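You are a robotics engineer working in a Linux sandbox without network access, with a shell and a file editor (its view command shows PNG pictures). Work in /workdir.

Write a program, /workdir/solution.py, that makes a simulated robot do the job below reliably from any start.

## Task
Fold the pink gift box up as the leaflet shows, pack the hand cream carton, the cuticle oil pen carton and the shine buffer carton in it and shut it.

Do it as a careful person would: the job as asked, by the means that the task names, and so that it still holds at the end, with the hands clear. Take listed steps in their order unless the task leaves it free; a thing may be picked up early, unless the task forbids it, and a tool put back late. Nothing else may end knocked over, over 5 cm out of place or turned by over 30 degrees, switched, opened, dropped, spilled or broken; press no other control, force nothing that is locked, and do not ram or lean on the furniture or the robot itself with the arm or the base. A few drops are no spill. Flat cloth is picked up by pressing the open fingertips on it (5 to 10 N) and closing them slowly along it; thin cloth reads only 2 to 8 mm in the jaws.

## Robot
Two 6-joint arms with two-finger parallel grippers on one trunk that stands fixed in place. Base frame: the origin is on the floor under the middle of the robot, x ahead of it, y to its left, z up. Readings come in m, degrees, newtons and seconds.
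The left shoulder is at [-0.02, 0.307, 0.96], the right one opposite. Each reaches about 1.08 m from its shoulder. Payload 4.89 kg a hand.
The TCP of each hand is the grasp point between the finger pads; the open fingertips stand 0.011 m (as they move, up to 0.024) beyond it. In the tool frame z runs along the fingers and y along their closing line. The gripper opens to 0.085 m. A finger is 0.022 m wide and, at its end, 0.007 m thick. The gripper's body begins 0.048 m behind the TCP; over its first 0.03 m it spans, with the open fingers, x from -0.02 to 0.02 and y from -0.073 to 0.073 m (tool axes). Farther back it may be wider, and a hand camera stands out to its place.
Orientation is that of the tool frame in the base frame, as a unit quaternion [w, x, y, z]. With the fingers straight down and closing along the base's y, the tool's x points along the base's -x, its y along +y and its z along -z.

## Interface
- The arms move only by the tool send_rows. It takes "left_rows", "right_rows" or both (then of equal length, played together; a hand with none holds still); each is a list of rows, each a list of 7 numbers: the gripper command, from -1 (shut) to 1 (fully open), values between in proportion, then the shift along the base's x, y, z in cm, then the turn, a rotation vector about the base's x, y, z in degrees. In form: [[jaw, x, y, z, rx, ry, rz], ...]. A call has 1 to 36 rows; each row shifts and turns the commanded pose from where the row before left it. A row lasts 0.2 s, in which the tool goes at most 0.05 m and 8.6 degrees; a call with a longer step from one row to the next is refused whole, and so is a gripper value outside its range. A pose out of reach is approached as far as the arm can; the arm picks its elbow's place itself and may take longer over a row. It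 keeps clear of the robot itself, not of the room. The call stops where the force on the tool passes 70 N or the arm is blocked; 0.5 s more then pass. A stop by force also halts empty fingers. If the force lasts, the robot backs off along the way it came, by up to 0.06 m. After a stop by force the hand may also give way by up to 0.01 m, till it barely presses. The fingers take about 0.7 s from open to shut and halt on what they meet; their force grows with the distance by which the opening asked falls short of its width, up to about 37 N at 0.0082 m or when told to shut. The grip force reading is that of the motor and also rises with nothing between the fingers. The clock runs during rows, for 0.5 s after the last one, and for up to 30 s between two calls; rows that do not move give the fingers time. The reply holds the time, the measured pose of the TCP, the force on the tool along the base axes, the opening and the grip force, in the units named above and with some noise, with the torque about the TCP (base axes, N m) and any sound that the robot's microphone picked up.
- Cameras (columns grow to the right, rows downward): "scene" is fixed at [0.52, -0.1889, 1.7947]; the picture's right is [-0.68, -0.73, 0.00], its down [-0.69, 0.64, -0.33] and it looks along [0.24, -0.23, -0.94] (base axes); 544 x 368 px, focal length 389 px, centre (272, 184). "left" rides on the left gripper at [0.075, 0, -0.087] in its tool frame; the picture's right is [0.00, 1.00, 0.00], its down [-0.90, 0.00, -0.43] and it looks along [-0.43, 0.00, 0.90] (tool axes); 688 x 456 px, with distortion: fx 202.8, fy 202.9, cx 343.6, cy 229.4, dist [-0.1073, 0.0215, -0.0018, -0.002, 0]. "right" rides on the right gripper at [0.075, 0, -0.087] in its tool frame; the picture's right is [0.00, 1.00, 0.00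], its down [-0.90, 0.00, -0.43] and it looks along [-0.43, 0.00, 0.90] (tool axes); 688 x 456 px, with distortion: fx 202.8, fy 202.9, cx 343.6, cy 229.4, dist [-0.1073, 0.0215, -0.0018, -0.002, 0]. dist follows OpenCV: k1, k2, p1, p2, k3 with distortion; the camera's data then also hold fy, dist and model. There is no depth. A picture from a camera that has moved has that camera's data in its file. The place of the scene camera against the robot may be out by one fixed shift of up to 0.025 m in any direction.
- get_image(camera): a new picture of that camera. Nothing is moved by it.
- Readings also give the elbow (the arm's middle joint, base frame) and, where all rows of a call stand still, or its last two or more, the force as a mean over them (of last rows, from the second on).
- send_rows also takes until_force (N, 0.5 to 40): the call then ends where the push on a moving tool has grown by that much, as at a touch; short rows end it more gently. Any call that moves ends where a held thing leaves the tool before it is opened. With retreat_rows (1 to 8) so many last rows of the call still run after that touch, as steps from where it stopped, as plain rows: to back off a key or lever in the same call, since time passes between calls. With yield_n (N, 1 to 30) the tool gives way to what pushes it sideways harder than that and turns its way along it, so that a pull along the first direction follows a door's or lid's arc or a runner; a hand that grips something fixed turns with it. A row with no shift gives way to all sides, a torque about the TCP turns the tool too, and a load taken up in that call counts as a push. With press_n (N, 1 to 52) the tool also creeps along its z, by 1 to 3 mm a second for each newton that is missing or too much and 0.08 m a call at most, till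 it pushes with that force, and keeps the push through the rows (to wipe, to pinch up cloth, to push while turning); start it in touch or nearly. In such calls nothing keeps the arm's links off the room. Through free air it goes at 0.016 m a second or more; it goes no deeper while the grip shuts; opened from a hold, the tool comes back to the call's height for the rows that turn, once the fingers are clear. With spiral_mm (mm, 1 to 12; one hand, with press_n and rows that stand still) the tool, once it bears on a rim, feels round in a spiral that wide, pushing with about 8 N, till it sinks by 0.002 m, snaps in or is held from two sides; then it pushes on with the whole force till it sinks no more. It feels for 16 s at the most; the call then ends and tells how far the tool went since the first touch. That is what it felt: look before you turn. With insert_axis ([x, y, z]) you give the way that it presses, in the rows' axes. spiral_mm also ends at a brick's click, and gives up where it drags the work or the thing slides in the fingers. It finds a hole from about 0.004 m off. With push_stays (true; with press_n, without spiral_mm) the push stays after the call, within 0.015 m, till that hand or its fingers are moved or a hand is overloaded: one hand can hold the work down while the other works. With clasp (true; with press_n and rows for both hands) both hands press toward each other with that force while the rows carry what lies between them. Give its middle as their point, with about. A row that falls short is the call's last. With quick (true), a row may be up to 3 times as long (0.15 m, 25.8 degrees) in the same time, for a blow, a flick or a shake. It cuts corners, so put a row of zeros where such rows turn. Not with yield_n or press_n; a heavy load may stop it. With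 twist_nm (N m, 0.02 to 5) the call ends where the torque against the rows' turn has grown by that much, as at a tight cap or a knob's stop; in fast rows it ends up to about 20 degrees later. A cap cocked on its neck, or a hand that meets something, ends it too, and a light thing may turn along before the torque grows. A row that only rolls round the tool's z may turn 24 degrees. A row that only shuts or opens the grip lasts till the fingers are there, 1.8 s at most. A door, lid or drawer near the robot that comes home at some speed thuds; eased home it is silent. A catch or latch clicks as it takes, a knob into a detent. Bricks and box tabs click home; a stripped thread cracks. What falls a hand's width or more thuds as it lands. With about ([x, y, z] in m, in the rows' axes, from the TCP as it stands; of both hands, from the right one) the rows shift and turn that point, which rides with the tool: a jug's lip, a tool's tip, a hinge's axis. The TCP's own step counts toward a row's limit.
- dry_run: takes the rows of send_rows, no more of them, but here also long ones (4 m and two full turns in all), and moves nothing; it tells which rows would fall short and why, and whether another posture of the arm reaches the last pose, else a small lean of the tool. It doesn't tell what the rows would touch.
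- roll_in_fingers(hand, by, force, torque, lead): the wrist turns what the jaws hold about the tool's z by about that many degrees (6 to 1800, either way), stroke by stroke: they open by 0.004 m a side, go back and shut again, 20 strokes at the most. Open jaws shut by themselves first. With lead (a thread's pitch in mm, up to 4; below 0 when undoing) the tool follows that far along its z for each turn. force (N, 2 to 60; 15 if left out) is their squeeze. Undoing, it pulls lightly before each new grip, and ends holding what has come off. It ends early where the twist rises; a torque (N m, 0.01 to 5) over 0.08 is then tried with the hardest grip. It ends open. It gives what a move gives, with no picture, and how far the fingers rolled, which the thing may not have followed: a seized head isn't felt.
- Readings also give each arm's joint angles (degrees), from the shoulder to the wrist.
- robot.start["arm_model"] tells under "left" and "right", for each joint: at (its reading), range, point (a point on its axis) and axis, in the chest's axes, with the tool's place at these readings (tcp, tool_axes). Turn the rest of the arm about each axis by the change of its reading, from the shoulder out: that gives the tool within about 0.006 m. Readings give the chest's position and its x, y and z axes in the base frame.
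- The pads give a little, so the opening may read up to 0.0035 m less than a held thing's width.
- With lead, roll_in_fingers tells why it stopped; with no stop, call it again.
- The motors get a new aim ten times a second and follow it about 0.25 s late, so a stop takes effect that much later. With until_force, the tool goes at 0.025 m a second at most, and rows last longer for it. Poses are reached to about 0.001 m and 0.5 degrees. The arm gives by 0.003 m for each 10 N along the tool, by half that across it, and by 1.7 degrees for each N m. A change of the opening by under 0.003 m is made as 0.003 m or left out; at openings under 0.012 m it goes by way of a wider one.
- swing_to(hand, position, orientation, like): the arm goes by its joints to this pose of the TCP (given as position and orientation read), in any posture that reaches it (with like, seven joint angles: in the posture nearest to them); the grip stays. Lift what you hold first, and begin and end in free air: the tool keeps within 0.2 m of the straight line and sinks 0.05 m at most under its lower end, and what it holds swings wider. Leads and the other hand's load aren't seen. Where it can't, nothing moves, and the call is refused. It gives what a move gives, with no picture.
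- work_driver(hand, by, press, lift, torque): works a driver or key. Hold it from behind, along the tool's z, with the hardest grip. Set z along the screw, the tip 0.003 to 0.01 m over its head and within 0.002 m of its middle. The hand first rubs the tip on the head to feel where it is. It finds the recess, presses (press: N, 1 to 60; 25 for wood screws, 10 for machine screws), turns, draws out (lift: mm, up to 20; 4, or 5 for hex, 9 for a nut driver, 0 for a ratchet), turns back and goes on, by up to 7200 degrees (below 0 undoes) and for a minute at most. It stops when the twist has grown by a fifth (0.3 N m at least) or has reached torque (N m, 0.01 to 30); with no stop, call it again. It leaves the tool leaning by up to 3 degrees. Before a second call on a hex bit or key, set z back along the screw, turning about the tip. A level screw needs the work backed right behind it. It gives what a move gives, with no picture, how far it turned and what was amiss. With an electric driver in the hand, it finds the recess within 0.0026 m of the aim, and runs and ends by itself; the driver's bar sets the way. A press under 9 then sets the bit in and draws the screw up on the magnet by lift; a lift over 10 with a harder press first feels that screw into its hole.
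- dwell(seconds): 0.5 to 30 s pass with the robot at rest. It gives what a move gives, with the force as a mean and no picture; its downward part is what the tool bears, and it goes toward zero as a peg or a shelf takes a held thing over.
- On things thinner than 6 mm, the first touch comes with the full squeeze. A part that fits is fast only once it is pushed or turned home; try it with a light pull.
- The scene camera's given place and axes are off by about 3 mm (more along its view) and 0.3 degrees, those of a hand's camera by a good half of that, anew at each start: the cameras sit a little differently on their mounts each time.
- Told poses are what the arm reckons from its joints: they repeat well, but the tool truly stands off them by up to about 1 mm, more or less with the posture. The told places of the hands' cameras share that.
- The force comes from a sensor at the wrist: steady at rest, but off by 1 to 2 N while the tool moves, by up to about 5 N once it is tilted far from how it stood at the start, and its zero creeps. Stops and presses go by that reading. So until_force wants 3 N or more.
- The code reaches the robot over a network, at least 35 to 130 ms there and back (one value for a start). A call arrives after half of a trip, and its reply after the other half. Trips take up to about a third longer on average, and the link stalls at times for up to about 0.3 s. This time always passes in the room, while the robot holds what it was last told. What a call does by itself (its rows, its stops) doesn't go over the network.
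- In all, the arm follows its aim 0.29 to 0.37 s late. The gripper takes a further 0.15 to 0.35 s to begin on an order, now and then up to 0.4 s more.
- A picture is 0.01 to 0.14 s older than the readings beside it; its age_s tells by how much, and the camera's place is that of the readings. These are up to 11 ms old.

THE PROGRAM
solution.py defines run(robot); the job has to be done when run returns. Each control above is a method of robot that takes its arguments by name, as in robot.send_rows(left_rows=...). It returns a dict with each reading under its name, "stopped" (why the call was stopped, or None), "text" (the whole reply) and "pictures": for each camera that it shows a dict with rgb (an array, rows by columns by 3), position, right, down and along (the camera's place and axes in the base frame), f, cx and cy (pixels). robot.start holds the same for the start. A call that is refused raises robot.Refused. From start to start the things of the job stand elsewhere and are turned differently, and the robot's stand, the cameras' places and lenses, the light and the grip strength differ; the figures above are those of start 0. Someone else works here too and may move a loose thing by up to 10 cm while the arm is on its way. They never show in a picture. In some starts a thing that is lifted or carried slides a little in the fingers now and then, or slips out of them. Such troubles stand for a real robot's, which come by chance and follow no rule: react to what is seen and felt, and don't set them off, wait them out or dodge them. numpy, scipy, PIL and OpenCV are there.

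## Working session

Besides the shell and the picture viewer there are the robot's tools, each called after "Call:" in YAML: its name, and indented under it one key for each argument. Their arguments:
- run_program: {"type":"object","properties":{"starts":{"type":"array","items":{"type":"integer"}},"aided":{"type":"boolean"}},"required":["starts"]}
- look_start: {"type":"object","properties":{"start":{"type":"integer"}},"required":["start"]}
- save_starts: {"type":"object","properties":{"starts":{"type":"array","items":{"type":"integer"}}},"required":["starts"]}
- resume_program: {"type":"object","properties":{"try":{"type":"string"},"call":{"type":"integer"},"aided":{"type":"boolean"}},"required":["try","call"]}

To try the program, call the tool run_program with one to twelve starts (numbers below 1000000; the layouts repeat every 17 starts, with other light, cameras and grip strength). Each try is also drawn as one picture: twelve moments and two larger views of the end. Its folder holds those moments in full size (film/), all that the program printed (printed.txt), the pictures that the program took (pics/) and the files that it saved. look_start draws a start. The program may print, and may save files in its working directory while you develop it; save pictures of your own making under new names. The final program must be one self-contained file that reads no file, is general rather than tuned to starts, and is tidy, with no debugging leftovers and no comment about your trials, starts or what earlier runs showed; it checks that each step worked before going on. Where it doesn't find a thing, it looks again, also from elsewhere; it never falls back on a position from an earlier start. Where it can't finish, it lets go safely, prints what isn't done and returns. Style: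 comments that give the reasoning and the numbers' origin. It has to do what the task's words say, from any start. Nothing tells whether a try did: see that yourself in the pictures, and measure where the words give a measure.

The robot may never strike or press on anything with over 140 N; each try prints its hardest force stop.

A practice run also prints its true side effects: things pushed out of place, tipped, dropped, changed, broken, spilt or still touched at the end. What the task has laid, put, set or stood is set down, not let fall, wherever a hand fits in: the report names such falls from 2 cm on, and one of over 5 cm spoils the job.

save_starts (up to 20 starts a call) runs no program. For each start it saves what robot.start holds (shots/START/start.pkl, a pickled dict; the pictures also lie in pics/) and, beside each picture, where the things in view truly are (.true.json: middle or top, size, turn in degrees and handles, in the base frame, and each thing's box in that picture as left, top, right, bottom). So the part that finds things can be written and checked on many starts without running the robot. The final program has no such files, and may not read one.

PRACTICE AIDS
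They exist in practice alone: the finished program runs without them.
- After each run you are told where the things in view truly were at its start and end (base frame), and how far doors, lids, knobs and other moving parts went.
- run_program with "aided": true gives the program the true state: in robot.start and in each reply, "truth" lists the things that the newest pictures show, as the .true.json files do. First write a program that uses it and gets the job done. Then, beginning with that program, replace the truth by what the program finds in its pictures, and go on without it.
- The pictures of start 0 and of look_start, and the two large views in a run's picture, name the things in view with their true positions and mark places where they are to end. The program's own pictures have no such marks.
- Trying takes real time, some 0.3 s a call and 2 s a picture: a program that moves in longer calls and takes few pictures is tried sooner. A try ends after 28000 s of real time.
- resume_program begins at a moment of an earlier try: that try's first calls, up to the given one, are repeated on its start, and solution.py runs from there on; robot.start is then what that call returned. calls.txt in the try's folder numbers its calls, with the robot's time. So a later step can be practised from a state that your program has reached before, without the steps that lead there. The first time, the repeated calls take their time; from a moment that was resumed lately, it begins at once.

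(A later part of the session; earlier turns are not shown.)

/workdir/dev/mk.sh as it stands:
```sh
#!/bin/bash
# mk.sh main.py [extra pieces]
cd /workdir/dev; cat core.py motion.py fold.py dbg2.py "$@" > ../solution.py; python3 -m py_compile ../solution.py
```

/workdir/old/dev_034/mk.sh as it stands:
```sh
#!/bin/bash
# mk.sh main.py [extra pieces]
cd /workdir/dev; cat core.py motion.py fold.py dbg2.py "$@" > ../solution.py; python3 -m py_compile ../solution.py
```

```bash
cd /workdir && cat src/mk.sh && wc -l src/* && cat src/a_core.py src/b_sight.py
```

```text
#!/bin/bash
# mk.sh [debug pieces]
cd /workdir/src; cat a_core.py b_sight.py c_hand.py d_push.py e_poses.py f_job.py "$@" > ../solution.py; python3 -m py_compile ../solution.py; wc -l ../solution.py
  203 src/a_core.py
  197 src/b_sight.py
   93 src/c_hand.py
   97 src/d_push.py
  146 src/e_poses.py
  621 src/f_job.py
    3 src/mk.sh
 1360 total
"""Folds the pink gift box, packs the three cartons and shuts the lid.

The flat blank is too thin to pinch off the board, so it is first pushed until its front wall overhangs the
board's edge, where a fingertip can lever it up. Then it is folded in the leaflet's order: back and front wall,
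ears, outer and inner side walls, lid wings and tuck flap. The cartons go in, and the lid is shut. After each step
the hands' cameras measure where the box stands and how its panels lie, and a step that did not take is repeated.

Lengths are in mm, angles in degrees and forces in N.
"""
import math

import cv2
import numpy as np
from scipy.spatial.transform import Rotation

# ---------------------------------------------------------------------------------------------------------------
# Geometry
# ---------------------------------------------------------------------------------------------------------------

U, V, Z = np.eye(3)

# A fingertip, from the gripper's data: its width along the tool's x and its thickness along the closing line.
PAD_WIDTH, PAD_THICK = 22.0, 7.2


def vec(*values):
    return np.array(values, float)


def unit(v):
    return v / np.linalg.norm(v)


def sin(deg):
    return np.sin(np.radians(deg))


def cos(deg):
    return np.cos(np.radians(deg))


def wrap(deg):
    return (deg + 180) % 360 - 180


def rot(axis, deg):
    """The turn about a unit axis."""
    return cv2.Rodrigues(axis * math.radians(deg))[0]


def span(a, b, size):
    """Evenly spaced values from a to b, at most `size` apart."""
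    return np.linspace(a, b, max(1, math.ceil(abs(b - a) / size)) + 1)


def aim(along, camera):
    """Tool axes with the fingers pointing along `along` and the camera on the side `camera`."""
    z = unit(along)
    x = unit(camera - z * (z @ camera))
    return np.column_stack([x, np.cross(z, x), z])


def leaning(lean, toward, camera):
    """Tool axes for fingers that point down, the wrist leaning by `lean` toward the heading `toward`."""
    return aim(-vec(sin(lean) * cos(toward), sin(lean) * sin(toward), cos(lean)), camera)


def tip_depth(gap):
    """How far the fingertips stand beyond the TCP: they ride on a 57 mm link, 24 mm shut and 11 mm open."""
    return 24.1 + math.sqrt(57.15 ** 2 - (gap / 2 - 5.9) ** 2) - 56.85


class Pose:
    """A pose of a hand: the point midway between its fingertips, its axes and its opening."""

    def __init__(self, tip, axes, gap=0.0):
        self.tip, self.axes, self.gap = tip, axes, gap

    @property
    def tcp(self):
        return self.tip - self.axes[:, 2] * tip_depth(self.gap)

    def __add__(self, shift):
        return Pose(self.tip + shift, self.axes, self.gap)

    def __sub__(self, shift):
        return self + -shift

    def opened(self, gap):
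        """The same place of the wrist with another opening."""
        return Pose(self.tcp + self.axes[:, 2] * tip_depth(gap), self.axes, gap)

    def back(self, by):
        return self - by * self.axes[:, 2]

    def on(self, side):
        """A pose planned for the right end of the box, for that end (1) or mirrored for the left one (-1)."""
        flip = vec(side, 1, 1)
        return Pose(self.tip * flip, flip[:, None] * self.axes * vec(1, side, 1), self.gap)


def touching(point, direction, axes):
    """The shut hand whose fingertips, coming in `direction`, just touch the plane through `point`."""
    x, y, _ = abs(direction @ axes)
    return Pose(point - direction * (x * PAD_WIDTH / 2 + y * PAD_THICK), axes)


def one_finger(point, direction, axes, gap, other):
    """The open hand of which one fingertip touches like that, the other finger lying toward `other`."""
    x, y, _ = abs(direction @ axes)
    across = axes[:, 1] * np.sign(axes[:, 1] @ other)
    return Pose(point - direction * (x * PAD_WIDTH + y * PAD_THICK) / 2 + across * (gap + PAD_THICK) / 2, axes, gap)


class Frame:
    """A level frame. The box's has its origin mid floor, u to the right of the front wall and v toward the lid."""

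    def __init__(self, x, y, z, yaw):
        self.origin, self.yaw, self.axes = vec(x, y, z), yaw, rot(Z, yaw)

    def point(self, p):
        return self.origin + p @ self.axes.T

    def local(self, p):
        return (p - self.origin) @ self.axes

    def pose(self, pose):
        return Pose(self.point(pose.tip), self.axes @ pose.axes, pose.gap)


# ---------------------------------------------------------------------------------------------------------------
# The things of the job. Their sizes were measured on close pictures and by touch.
# ---------------------------------------------------------------------------------------------------------------

TABLE_Z, BOARD_Z = 750.0, 758.0
BOARD_U, BOARD_V = 390.0, 210.0  # half the grey board's length and depth

# The blank's creases and ends, from the middle of its floor. The creases lie in the middle of the card.
CARD = 3.0
FLOOR_U, EAR_U, WING_U, TOP_U, INNER_U, END_U = 88.0, 85.0, 76.5, 149.0, 156.0, 215.0
FRONT_V, FLOOR_V, LID_V, TUCK_V, END_V = -111.5, 51.5, 112.5, 212.0, 267.0
HEIGHT = LID_V - FLOOR_V
BALANCE = 53.0  # v of the flat blank's centre of area

# A colour is its hue, how far that may be off, and the saturation that parts it from the grey ground.
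PINK = (348, 20, 0.125)
# Colour, length, width and thickness of each carton, in the order of packing: the widest goes in first.
CARTONS = {
    "hand cream carton": ((168, 25, 0.17), 105, 30, 18),
    "shine buffer carton": ((305, 20, 0.13), 92, 28, 17),
    "cuticle oil pen carton": ((43, 16, 0.2), 120, 22, 17),
}
SIDES = {1: "right", -1: "left"}


def blank_panels():
    """name: (parent, a point of its crease, the crease's axis, its convex outline on the flat blank)."""
    def both(half):
        return np.array(half + [(-u, v) for u, v in reversed(half)], float)

    panels = {
        "floor": (None, None, None, both([(FLOOR_U, -FLOOR_V), (FLOOR_U, FLOOR_V)])),
        "front": ("floor", -FLOOR_V * V, -U, both([(EAR_U, FRONT_V), (EAR_U, -FLOOR_V)])),
        "back": ("floor", FLOOR_V * V, U, both([(EAR_U, FLOOR_V), (EAR_U, LID_V)])),
        "lid": ("back", LID_V * V, U, both([(WING_U, LID_V), (WING_U, TUCK_V)])),
        "tuck": ("lid", TUCK_V * V, U, both([(72.5, TUCK_V), (72.5, 247), (70, 257), (63, 264.5), (53, END_V)])),
    }
    ear = [(EAR_U, 54.5), (129, 54.5), (132, 58), (132, 95), (109, 108.5), (EAR_U, 110)]
    wing = [(WING_U, 115), (88, 117), (100, 123), (115, 136), (129, 157), (129, 186), (WING_U, 208)]
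    for side, name in SIDES.items():
        for part, parent, crease, outline in (
                ("front ear", "front", EAR_U, [(u, -v) for u, v in ear]),
                ("back ear", "back", EAR_U, ear),
                ("outer", "floor", FLOOR_U, [(FLOOR_U, -52.5), (TOP_U, -52.5), (TOP_U, 52.5), (FLOOR_U, 52.5)]),
                ("top", f"{name} outer", TOP_U, [(TOP_U, -49.5), (INNER_U, -49.5), (INNER_U, 49.5), (TOP_U, 49.5)]),
                ("inner", f"{name} top", INNER_U, [(INNER_U, -49), (END_U, -46.5), (END_U, 46.5), (INNER_U, 49)]),
                ("wing", "lid", WING_U, wing)):
            panels[f"{name} {part}"] = (parent, side * crease * U, -side * V, np.array(outline) * vec(side, 1))
    return panels


PANELS = blank_panels()


def placed(angles):
    """For each panel (R, t) that takes its points from the flat blank to their place at these crease angles."""
    out = {"floor": (np.eye(3), np.zeros(3))}
    for name, (parent, point, axis, _) in PANELS.items():
        if parent:
            (R, t), turn = out[parent], rot(axis, angles.get(name, 0.0))
            out[name] = (R @ turn, t + R @ (point - turn @ point))
    return out


def on_panel(name, u, v, angles, out=CARD / 2):
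    """Where the blank's point (u, v) gets to; unless `out` says otherwise, on the box's outer face."""
    R, t = placed(angles)[name]
    return R @ vec(u, v, -out) + t


def inward(name, angles):
    """The direction in which a panel moves as it is folded further."""
    return placed(angles)[name][0][:, 2]


# ---------------------------------------------------------------------------------------------------------------
# Seeing. The box is measured by laying the outline of its model over the pink pixels.
# ---------------------------------------------------------------------------------------------------------------

class View:
    """A picture with its colour cast and its lens's distortion taken out, enlarged twofold for finer outlines."""

    def __init__(self, picture, mount=np.zeros(6)):
        rgb = picture["rgb"].astype(np.float32)
        self.told = 1000 * np.array(picture["position"]), np.column_stack(
            [picture[name] for name in ("right", "down", "along")])
        self.remount(mount)
        size = (round(2.2 * rgb.shape[1]), round(2.2 * rgb.shape[0]))
        self.f, self.centre = 2 * picture["f"], vec(*size) / 2
        # Most of the room is grey, so the median of the picture's brighter half is taken as neutral.
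        brightness = rgb.sum(2)
        rgb /= np.median(rgb[brightness >= np.median(brightness)], axis=0)
        lens = [[picture["f"], 0, picture["cx"] - 0.5], [0, picture.get("fy", picture["f"]), picture["cy"] - 0.5], Z]
        plain = [[self.f, 0, self.centre[0]], [0, self.f, self.centre[1]], Z]
        maps = cv2.initUndistortRectifyMap(np.array(lens), vec(*picture.get("dist", [0] * 5)), None,
                                           np.array(plain), size, cv2.CV_32FC1)
        self.hue, self.saturation, self.value = cv2.split(
            cv2.cvtColor(cv2.remap(rgb, *maps, cv2.INTER_LINEAR), cv2.COLOR_RGB2HSV))

    def remount(self, mount):
        """Corrects the camera's told place by a shift and a turn in its own axes."""
        position, axes = self.told
        self.position, self.axes = position + axes @ mount[:3], axes @ cv2.Rodrigues(np.radians(mount[3:]))[0]

    def pixels(self, points):
        p = (points - self.position) @ self.axes
        return self.centre + self.f * p[..., :2] / np.maximum(p[..., 2:], 20)

    def on_level(self, pixels, z):
        """Where the rays of these pixels meet the level z; far away for those that do not point down."""
        rays = np.c_[(pixels - self.centre) / self.f, np.ones(len(pixels))] @ self.axes.T
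        return self.position + rays * (z - self.position[2]) / np.minimum(rays[:, 2:], -0.01)

    def votes(self, colour):
        """Per pixel 1 for this colour, -1 for another, 0 where a black gripper or the picture's edge hides it."""
        hue, width, least = colour
        votes = np.clip((self.saturation / least - 1) / 0.6, -1, 1)
        votes[abs(wrap(self.hue - hue)) > width] = -1
        votes[(self.value < 0.12) | (self.value < 0.36) & (self.saturation < 0.3)] = 0
        return votes

    def patches(self, colour, z):
        """The patches of a colour as rectangles on the level z: (middle, long side, short side, heading)."""
        # The closing bridges a carton's white lettering, some 8 mm high.
        size = int(np.clip(8 * self.f / (self.position[2] - z), 5, 25))
        mask = cv2.morphologyEx((self.votes(colour) > 0).astype(np.uint8), cv2.MORPH_CLOSE, np.ones((size, size)))
        found = []
        for contour in cv2.findContours(mask, cv2.RETR_EXTERNAL, cv2.CHAIN_APPROX_SIMPLE)[0]:
            if cv2.contourArea(contour) > 60:
                middle, (a, b), heading = cv2.minAreaRect(self.on_level(contour[:, 0], z)[:, :2].astype(np.float32))
                found.append((vec(*middle, z), max(a, b), min(a, b), heading if a > b else heading + 90))
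        return found


def search(score, guess, spread, rounds=30):
    """The best-scoring values near a guess: each round draws from the scatter of the last round's best quarter."""
    rng, mean, scatter = np.random.default_rng(0), np.array(guess, float), np.diag(np.square(spread))
    for _ in range(rounds):
        moves = rng.multivariate_normal(0 * mean, scatter, 12 + 4 * len(mean))
        best = moves[np.argsort([-score(mean + move) for move in moves])[:len(moves) // 4]]
        mean, scatter = mean + best.mean(0), 0.65 * scatter + 0.35 * best.T @ best / len(best)
    return mean


def covered(view, votes, frame, panels):
    """The sum of the votes that the box covers, each panel with the face that it turns to the camera."""
    eye, outlines = frame.local(view.position), []
    for name, (R, t) in panels.items():
        face = np.sign((eye - t) @ R[:, 2]) * CARD / 2
        outlines.append(view.pixels(frame.point(PANELS[name][3] @ R[:, :2].T + t + face * R[:, 2])))
    corners = np.vstack(outlines)
    low = np.clip(corners.min(0), 0, votes.shape[::-1]).astype(int)
    high = np.clip(corners.max(0) + 2, 0, votes.shape[::-1]).astype(int)
    if (high <= low).any():
        return 0.0
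    part = votes[low[1]:high[1], low[0]:high[0]]
    mask = np.zeros(part.shape, np.uint8)
    for outline in outlines:
        cv2.fillConvexPoly(mask, np.round((outline - low) * 16).astype(np.int32), 1, shift=4)
    return cv2.mean(part, mask)[0] * cv2.countNonZero(mask)


def pink_share(views, frame, angles):
    """How much of the model, as far as it is not hidden, is pink indeed."""
    panels, net, seen = placed(angles), 0.0, 1.0
    for view in views:
        votes = view.votes(PINK)
        net, seen = net + covered(view, votes, frame, panels), seen + covered(view, abs(votes), frame, panels)
    return (1 + net / seen) / 2


def fit_box(views, frame, angles, loose, spread):
    """The box's frame, up to about `spread` from the given one, and its angles; `loose` says how unsure they are."""
    votes = [view.votes(PINK) for view in views]
    guess = vec(*frame.origin[:2], frame.yaw, *[angles.get(name, 0) for name in loose])
    spreads = vec(spread, spread, spread / 3, *loose.values())

    def unpack(x):
        return Frame(x[0], x[1], frame.origin[2], x[2]), {**angles, **dict(zip(loose, x[3:]))}

    def score(x):
        place, bends = unpack(x)
        panels = placed(bends)
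        # A slight pull toward the guess settles the angles that do not show in the outline.
        return (sum(covered(view, vote, place, panels) for view, vote in zip(views, votes))
                - 15 * np.sum(((x - guess) / spreads)[3:] ** 2))

    return unpack(search(score, guess, spreads))


def fit_mount(views, frame):
    """How a hand's camera truly sits: the correction with which its views agree on the flat blank's place."""
    votes, panels = [view.votes(PINK) for view in views], placed({})
    spreads = vec(3, 3, 0.5, 1.7, 1.7, 1.7, 0.17, 0.17, 0.17)  # the blank's, then the mount's stated errors

    def score(x):
        for view in views:
            view.remount(x[3:])
        place = Frame(*(frame.origin + vec(x[0], x[1], 0)), frame.yaw + x[2])
        return (sum(covered(view, vote, place, panels) for view, vote in zip(views, votes))
                - 10 * np.sum((x / spreads)[3:] ** 2))

    return search(score, 0 * spreads, spreads, 45)[3:]


def spot_blank(views):
    """Roughly where the flat blank lies: the big pink patch that its outline, turned any way, covers best."""
    panels = placed({})
    for view in views:
        votes = view.votes(PINK)
        frames = [Frame(*(middle - rot(Z, yaw) @ (BALANCE * V))[:2], BOARD_Z + CARD / 2, yaw)
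                  for middle, long, _, _ in view.patches(PINK, BOARD_Z) if 250 < long < 550
                  for yaw in range(-180, 180, 8)]
        frames.sort(key=lambda frame: -covered(view, votes, frame, panels))
        frames = [fit_box([view], frame, {}, {}, 20)[0] for frame in frames[:3]]
        best = max(frames, key=lambda frame: covered(view, votes, frame, panels), default=None)
        if best and pink_share([view], best, {}) > 0.85:
            return best
    return None


def fit_board(views, near):
    """The board's frame, v pointing away from the robot: the rectangle that is darker than the table round it."""
    along = np.linspace(-1, 1, 60)[:, None]
    sides = [(along * BOARD_U * U + s * BOARD_V * V, s * V) for s in (-1, 1)]
    sides += [(along[::2] * BOARD_V * V + s * BOARD_U * U, s * U) for s in (-1, 1)]
    rim = np.vstack([points for points, _ in sides])
    outward = np.vstack([points * 0 + normal for points, normal in sides])
    # Only grey counts: neither the things on the board nor the black grippers or the dark pad under its edge.
    greys = [np.where((view.saturation < 0.14) & (view.value > 0.4), cv2.blur(view.value, (3, 3)), np.nan)
             for view in views]

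    def contrast(x, reach):
        points = Frame(x[0], x[1], BOARD_Z, x[2]).point(
            rim + np.multiply.outer([reach, -reach, reach / 3, -reach / 3], outward))
        total = 0.0
        for view, grey in zip(views, greys):
            seen = cv2.remap(grey, view.pixels(points).astype(np.float32), None, cv2.INTER_NEAREST, borderValue=np.nan)
            total += np.nansum(np.clip(seen[::2] - seen[1::2], -0.08, 0.08))
        return total

    grid = [(near[0] + x, near[1] + y, yaw) for x in range(-150, 151, 15) for y in range(-240, 241, 15)
            for yaw in range(-99, -80, 3)]
    x = max(grid, key=lambda x: contrast(x, 20))
    x = search(lambda x: contrast(x, 15), x, (8, 8, 1.5), 10)
    x = search(lambda x: contrast(x, 6), x, (3, 3, 0.5), 15)
    return Frame(x[0], x[1], BOARD_Z, x[2])


class Carton:
    """A carton as it was seen. It is seen whole unless glare on its gloss or something in front hid a part."""

    def __init__(self, name, middle, long, heading):
        self.name, self.middle, self.along = name, middle, vec(cos(heading), sin(heading), 0)
        _, self.length, self.width, self.thick = CARTONS[name]
        self.misfit = abs(long / self.length - 1.04)  # its side faces make it look a little longer
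        self.whole = self.misfit < 0.14

    def line(self):
        return self.middle + np.linspace(-0.5, 0.5, 7)[:, None] * self.length * self.along


def spot_carton(name, views, board, z=BOARD_Z + 10):
    """The patch of the carton's colour on or near the board that comes nearest to its length, or None."""
    colour, length = CARTONS[name][:2]
    found = [Carton(name, middle, long, heading)
             for view in views for middle, long, short, heading in view.patches(colour, z)
             if 0.35 < long / length < 1.5 and 8 < short < 70
             and (abs(board.local(middle)[:2]) < vec(BOARD_U + 350, BOARD_V + 70)).all()]
    return min(found, key=lambda carton: carton.misfit, default=None)
```

```bash
cd /workdir && cat src/c_hand.py src/d_push.py src/e_poses.py
```

```text
# ---------------------------------------------------------------------------------------------------------------
# The hands
# ---------------------------------------------------------------------------------------------------------------

class Trouble(Exception):
    """A step did not work out."""


# From the arm model: an arm reaches as long as its wrist, 280 behind the fingertips, is within 920 of its first axis.
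WRIST, REACH = 280.0, 905.0


class Hand:
    """One arm with its gripper and camera. Its poses are in the base frame."""

    def __init__(self, robot, side):
        self.robot, self.side, self.name, self.reply = robot, side, SIDES[side], robot.start
        self.shoulder = vec(60, -420 * side, 960)
        self.gap = 1000 * self.reading("finger_gap")
        self.mount = np.zeros(6)
        self.duty = None  # the pose in which it keeps the box still, if it does

    def reading(self, what):
        return np.array(self.reply[f"{self.name}_{what}"])

    @property
    def pose(self):
        w, x, y, z = self.reading("orientation")
        axes = Rotation.from_quat([x, y, z, w]).as_matrix()
        return Pose(1000 * self.reading("position") + axes[:, 2] * tip_depth(self.gap), axes, self.gap)

    def reaches(self, pose):
        return np.linalg.norm(pose.back(WRIST).tip - self.shoulder) < REACH

    def view(self):
        return View(self.robot.get_image(camera=self.name)["pictures"][self.name], self.mount)

    def rows(self, path, pace):
        """Rows of at most `pace` mm and 8 degrees that lead from the present pose through `path`."""
        rows, last = [], self.pose
        for pose in path:
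            shift = pose.tcp - last.tcp
            turn = np.degrees(Rotation.from_matrix(pose.axes @ last.axes.T).as_rotvec())
            count = max(1, math.ceil(np.linalg.norm(shift) / pace), math.ceil(np.linalg.norm(turn) / 8))
            for gap in np.linspace(last.gap, pose.gap, count + 1)[1:]:
                rows.append([float(x) for x in (gap / 42.5 - 1, *shift / count / 10, *turn / count)])
            last = pose
        return rows

    def still(self, count, gap):
        return [[float(gap) / 42.5 - 1] + [0.0] * 6] * count

    def send(self, rows, **options):
        """Plays the rows, 36 to a call. Tells why they were stopped, if they were."""
        for i in range(0, len(rows), 36):
            part = rows[i:i + 36]
            try:
                self.reply = self.robot.send_rows(**{f"{self.name}_rows": part}, **options)
            except self.robot.Refused as refusal:
                raise Trouble(f"a move of the {self.name} hand was refused: {refusal}") from refusal
            self.gap = (part[-1][0] + 1) * 42.5
            if self.reply["stopped"]:
                return self.reply["stopped"]
        return None

    def move(self, *path, pace=40):
        stopped = self.send(self.rows(path, pace))
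        # A crease's push bends the arm by up to 4 mm; much more means that it was blocked or out of reach.
        if stopped or np.linalg.norm(self.pose.tip - path[-1].tip) > 12:
            raise Trouble(f"the {self.name} hand did not get to its place: {stopped or 'out of reach'}")

    def feel(self, *path, force, pace=5):
        """Follows the path until the hand meets something with that force. Tells whether it did."""
        return bool(self.send(self.rows(path, pace), until_force=force))

    def press(self, direction, force, rows, path=(), stay=False):
        """Pushes in `direction` with `force`: for so many rows where it is, then along `path`."""
        stopped = self.send(self.still(rows, self.gap) + self.rows(path, 3), press_n=force,
                            insert_axis=[float(x) for x in direction], push_stays=stay)
        if stopped:
            raise Trouble(f"the {self.name} hand was stopped while pressing: {stopped}")

    def grip(self, gap):
        self.send(self.still(1, gap))

    def wait(self, seconds):
        self.reply = self.robot.dwell(seconds=seconds)

    def holds(self):
        """Open jaws read no force; a carton between them gives about 10 N."""
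        return self.reading("grasp_force") > 3


# ---------------------------------------------------------------------------------------------------------------
# Pushing the flat blank about. Points of the plane are complex numbers here.
# ---------------------------------------------------------------------------------------------------------------

# Points on the right half's edges where a fingertip has room, with the direction into the card.
EDGES = [(15 + END_V * 1j, -1j), (40 + END_V * 1j, -1j), (72.5 + 232j, -1), (129 + 172j, -1), (132 + 80j, -1),
         (192 + 47.5j, -1j), (END_U + 32j, -1), (END_U, -1), (END_U - 32j, -1), (192 - 47.5j, 1j), (132 - 80j, -1),
         (68 + FRONT_V * 1j, 1j), (28 + FRONT_V * 1j, 1j)]
EDGES += [(-np.conj(point), -np.conj(normal)) for point, normal in EDGES]
# The blank's mean distance from its balance point: the arm at which friction resists its turning.
FRICTION_ARM = 135.0
PUSH_LENGTHS = vec(0, 3, 6, 10, 15, 22, 30, 42, 56, 72, 90, 110, 135, 160)


def flat(p):
    return p[..., 0] + 1j * p[..., 1]


def clearance_map():
    """The distance from the flat blank, on a grid of 2 mm with the middle of its floor at [250, 250]."""
    free = np.ones((500, 500), np.uint8)
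    for _, _, _, outline in PANELS.values():
        cv2.fillConvexPoly(free, np.round(outline / 2 + 250).astype(np.int32), 0)
    return 2 * cv2.distanceTransform(free, cv2.DIST_L2, 5)


CLEARANCE = clearance_map()


def clearance(points):
    """How far points, given in the blank's frame, are from it."""
    return CLEARANCE[tuple(np.clip(part / 2 + 250, 0, 499).astype(int) for part in (points.imag, points.real))]


def plan_push(blank, station, board, obstacles, hands):
    """The first of up to three pushes that bring the blank nearest to the station.

    A fingertip that pushes within 20 degrees of an edge's normal does not slide on it (the friction is about 0.6).
    The blank then moves along the force and turns by the force's moment over FRICTION_ARM squared.
    Gives the hand, the way of the point of contact and the direction into the card, or None if nothing helps.
    """
    arms, normals = np.repeat(np.array(EDGES), 3, axis=0).T[..., None]
    arms = arms - BALANCE * 1j
    forces = normals * np.exp(1j * np.radians(np.tile([-20, 0, 20], len(EDGES))))[:, None]
    spins = (arms.conj() * forces).imag / FRICTION_ARM ** 2 + 1e-9
    turns = np.exp(1j * spins * PUSH_LENGTHS / abs(forces + 1j * spins * arms))
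    shifts = forces * (turns - 1) / (1j * spins)

    start, heading = flat(blank.point(BALANCE * V)), flat(blank.axes[:, 0])
    goal, goal_heading = flat(station.point(BALANCE * V)), flat(station.axes[:, 0])
    tips = vec(END_U, -END_U, END_U, -END_U, 63, -63) + 1j * (vec(47, 47, -47, -47, END_V, END_V) - BALANCE)

    def on_board(points):
        return (points - flat(board.origin)) / flat(board.axes[:, 0])

    def room(place, facing):
        """How far the blank keeps from the cartons, and from the leaflet that stands just behind the board."""
        rear = on_board(place[..., None] + facing[..., None] * tips).imag.max(-1)
        near = clearance((obstacles - place[..., None]) / facing[..., None] + BALANCE * 1j).min(-1, initial=99)
        return np.minimum(near, BOARD_V + 20 - rear)

    least_room = min(14, room(np.array(start), np.array(heading)) - 2)
    least_depth = min(90 - BOARD_V, on_board(start).imag - 2)  # or it might tip over the board's front edge
    places, facings, costs, firsts = np.array([start]), np.array([heading]), np.zeros(1), None
    best_cost, best = np.inf, None
    for _ in range(3):
        place = places[:, None, None] + facings[:, None, None] * shifts
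        facing = facings[:, None, None] * turns
        finger = place + facing * (arms - 15 * normals)
        # Each hand keeps to its own side, clear of the other one; upright it reaches 10 mm less than REACH.
        right = finger[..., :1].imag < goal.imag
        fine = abs(finger - np.where(right, flat(hands[1].shoulder), flat(hands[-1].shoulder))) < REACH - 10
        fine &= abs(finger[..., None] - obstacles).min(-1, initial=99) > 45
        fine &= (room(place, facing) > least_room) & (on_board(place).imag > least_depth)
        fine = np.logical_and.accumulate(fine, axis=2) & (PUSH_LENGTHS > 0)
        off = (place - goal) / goal_heading
        miss = np.sqrt(np.maximum(abs(off.real) - 8, 0) ** 2 + off.imag ** 2
                       + (FRICTION_ARM * np.angle(facing / goal_heading)) ** 2)
        # Few and short pushes are preferred, for the model's error grows with both.
        cost = costs[:, None, None] + 4 + 0.08 * PUSH_LENGTHS + 0 * miss
        total = np.where(fine, cost + miss, np.inf)
        kept = np.unravel_index(np.argsort(total, axis=None)[:min(150, fine.sum())], total.shape)
        if not len(kept[0]):
            break
        firsts = np.column_stack(kept[1:]) if firsts is None else firsts[kept[0]]
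        places, facings, costs = place[kept], facing[kept], cost[kept]
        if total[kept][0] < best_cost:
            best_cost, best = total[kept][0], firsts[0]
    if best is None:
        return None
    push, length = best
    way = start + heading * (shifts + turns * arms)[push, :length + 1]
    normal = heading * normals[push, 0]
    hand = hands[1 if (way[0] - 15 * normal).imag < goal.imag else -1]
    return hand, [vec(p.real, p.imag, BOARD_Z) for p in way], vec(normal.real, normal.imag, 0)


# ---------------------------------------------------------------------------------------------------------------
# Where the fingers go, in the box's frame. Poses for one end of the box are those of the right end.
#
# A crease gives with 2 to 5 N at its panel's edge and springs back to about 0.55 of its bend beyond 9 degrees, or
# to 0.63 if the bend is held for 10 s. So a panel that has to stay square is bent to 150 to 170 degrees. The blank
# weighs about 0.5 N, so one hand always keeps it still. The wrist's leans keep the gripper's linkage (64 mm wide at
# 49 mm from the tips, 130 mm at 90) and its camera off the panels and the board.
# ---------------------------------------------------------------------------------------------------------------

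# Idle hands watch from two sides: the right camera is behind the front wall, so that this wall shows in outline.
REST = {-1: Pose(vec(-230, -70, 240), leaning(25, 270, -V)), 1: Pose(vec(240, 70, 240), aim(-Z, -V))}
PEEK = Pose(vec(0, -20, 125), aim(-Z, -V))

OVERHANG = 30.0  # pressed down by the board's 8 mm, this much of the front wall tips the tuck flap up by over 50 mm
LEVER = touching(vec(-30, -98, CARD / 2), -Z, leaning(20, 270, -U))
FLOOR_PIN = touching(vec(-10, 0, CARD / 2), -Z, leaning(38, 195, -V))
FLAP_PIN = touching(vec(-172, 0, CARD / 2), -Z, leaning(35, 180, -V))
WALL_PIN = touching(vec(84, -25, HEIGHT + CARD / 2), -Z, leaning(55, 0, -V))
FRONT_GRIP = Pose(vec(37, -FLOOR_V, 41), leaning(34, 0, -U))


def hook_back(a):
    """Fingertips 20 mm in under the tuck flap's side. Lifting there bends the back wall's crease, the farthest."""
    angles = {"back": a, "lid": min(a, 9)}
    n = inward("tuck", angles)
    return touching(on_panel("tuck", 72.5, 236, angles), n, leaning(55, 345, -V)).back(-20) - 5 * n


def overbend_back(top):
    """From the hook's last place over the lid's outside to the back wall, which is pressed on down to `top`."""
    path = [touching(on_panel("lid", 52, 205, {"back": 130, "lid": 9}), inward("back", {"back": 135}),
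                     leaning(25, 10, -V))]
    for a in span(130, top, 4):
        path.append(touching(on_panel("back", 25, 99, {"back": a}), inward("back", {"back": a}), leaning(12, 60, -V)))
    return path


def poke_front(a):
    angles = {"front": a}
    axes = leaning(np.interp(a, [110, 160], [45, 30]), 270, U)
    return touching(on_panel("front", 35, -100, angles), inward("front", angles), axes)


def ear_sweep(wall, lean):
    """Round with an ear of a wall that stands at `lean`. The back one is pushed low, which spares its loose wall."""
    name, path = f"right {wall} ear", []
    for a in np.linspace(-38, 168, 20):
        angles = {wall: lean, name: a}
        axes, v = leaning(15, 0, -V), -FLOOR_V - 28
        if wall == "back":
            axes = (rot(U, (lean - 90) * np.interp(a, [30, 120], [1, 0]))
                    @ leaning(np.interp(a, [50, 120], [61, 40]), np.interp(a, [30, 130], [0, -35]), -V))
            v = FLOOR_V + np.interp(a, [50, 120], [28, 16])
        path.append(touching(on_panel(name, EAR_U + 36, v, angles), inward(name, angles), axes))
    return path


def nudge_back(a):
    angles = {"back": a}
    return touching(on_panel("right wing", 116, 165, angles), inward("back", angles), leaning(35, 0, Z))


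def lift_side(a):
    """Under the side flap's end. Lifting there bends the outer wall's crease, the farthest."""
    angles = {"right outer": a}
    point = on_panel("right inner", 195, np.interp(a, [15, 60], [-25, 0]), angles)
    return touching(point, inward("right inner", angles), leaning(50, 0, -V))


def roll_over():
    """One finger lays the upright flap's end level, while the other opens to the outside of the wall."""
    path = []
    for a in span(10, 90, 10):
        angles = {"right outer": 90, "right top": a}
        axes = rot(U, a * 12 / 90) @ leaning(50 - a * 35 / 90, 0, -V)
        path.append(one_finger(on_panel("right inner", 197, 0, angles), inward("right inner", angles), axes,
                               np.interp(a, [0, 60], [0, 72]), U))
    return path


def roll_down():
    """That finger turns the inner wall down while the other closes in on the outer wall.

    The hand tilts by 36 degrees meanwhile: only so does its palm get down on the wall's top to press the tabs home.
    """
    path = []
    for a in span(7.5, 90, 7.5):
        inside = on_panel("right inner", 197, 0, {"right outer": 90, "right top": 90, "right inner": a})
        width = max(FLOOR_U + CARD / 2 + np.interp(a, [0, 20, 50], [20, 8, 1]) - inside[0], 12.5)
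        lean, tilt = np.interp(a, [0, 45], [15, 0]), np.interp(a, [0, 80], [12, 36])
        axes, gap = rot(U, tilt) @ leaning(lean, 0, -V), width / cos(lean)
        finger = inside + vec(0, (tilt - 12) * 1.3, PAD_WIDTH / 2 * sin(tilt) * cos(a))
        path.append(Pose(finger + axes[:, 1] * np.sign(axes[0, 1]) * gap / 2, axes, gap))
    return path


def wing_sweep(a):
    """One finger takes the wing round; past square the other backs the lid, which would give way otherwise."""
    angles, axes = {"back": 90, "right wing": a}, leaning(70, 0, Z)
    point = on_panel("right wing", WING_U + np.interp(a, [110, 170], [42, 32]), 168, angles)
    n = inward("right wing", angles)
    to_lid = FLOOR_V + 2 - one_finger(point, n, axes, 0, V).tip[1] + np.interp(a, [100, 130], [12, 0])
    return one_finger(point, n, axes, 50 if a < 90 else min(50, to_lid), V)


def pinch_tuck(lid, tuck):
    point = on_panel("tuck", 0, TUCK_V + 26, {"back": 90, "lid": lid, "tuck": tuck}, out=0)
    return Pose(point, rot(U, lid + tuck) @ aim(-Z, U))


# Picking: the wrist leans toward the shoulder for reach, and the fingers take only the carton's upper half.
PITCH, GRIP_HEIGHT = 18.0, 10.0
SQUEEZE = 2.5  # asking for this much less than its width gives about 10 N, which a light carton bears


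def over_box(v, z, gap):
    """A carton on its way down. Near the front wall the wrist leans back, to keep the linkage off that wall."""
    return Pose(vec(0, v, z), rot(U, np.interp(v, [-25, -8], [-15, 0])) @ leaning(PITCH, 0, U), gap)


def shove(u, v):
    """Two fingertips, 40 apart so that it stays square, at the front face of a carton on the box's floor."""
    return Pose(vec(u, v - PAD_WIDTH / 2, 7), leaning(np.interp(v, [-19, 20], [8, -5]), 90, -V), 40)


def pull_lid(a):
    """Behind the lid: at its edge while it leans back, then on its outside."""
    angles = {"back": 90, "lid": a}
    if a < 0:
        return touching(on_panel("lid", 10, TUCK_V, angles) - 20 * Z, -V, aim(-Z, -V))
    return touching(on_panel("lid", 10, TUCK_V - 20, angles), inward("lid", angles), aim(-Z, -V))


def wrap_corner(lid, tuck):
    """One fingertip on the lid and one on the tuck flap, which sets both their angles."""
    angles = {"back": 90, "lid": lid, "tuck": tuck}
    rear, front = on_panel("lid", 0, TUCK_V - 22, angles), on_panel("tuck", 0, TUCK_V + 35, angles)
    return Pose((rear + front) / 2, aim(np.cross(rear - front, U), U), np.linalg.norm(rear - front))


def push_lid(a):
    angles = {"back": 90, "lid": a}
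    axes = leaning(np.interp(a, [66, 78, 86], [50, 25, 10]), 270, U)
    return one_finger(on_panel("lid", 0, TUCK_V - 22, angles), inward("lid", angles), axes, 62, -V)
```

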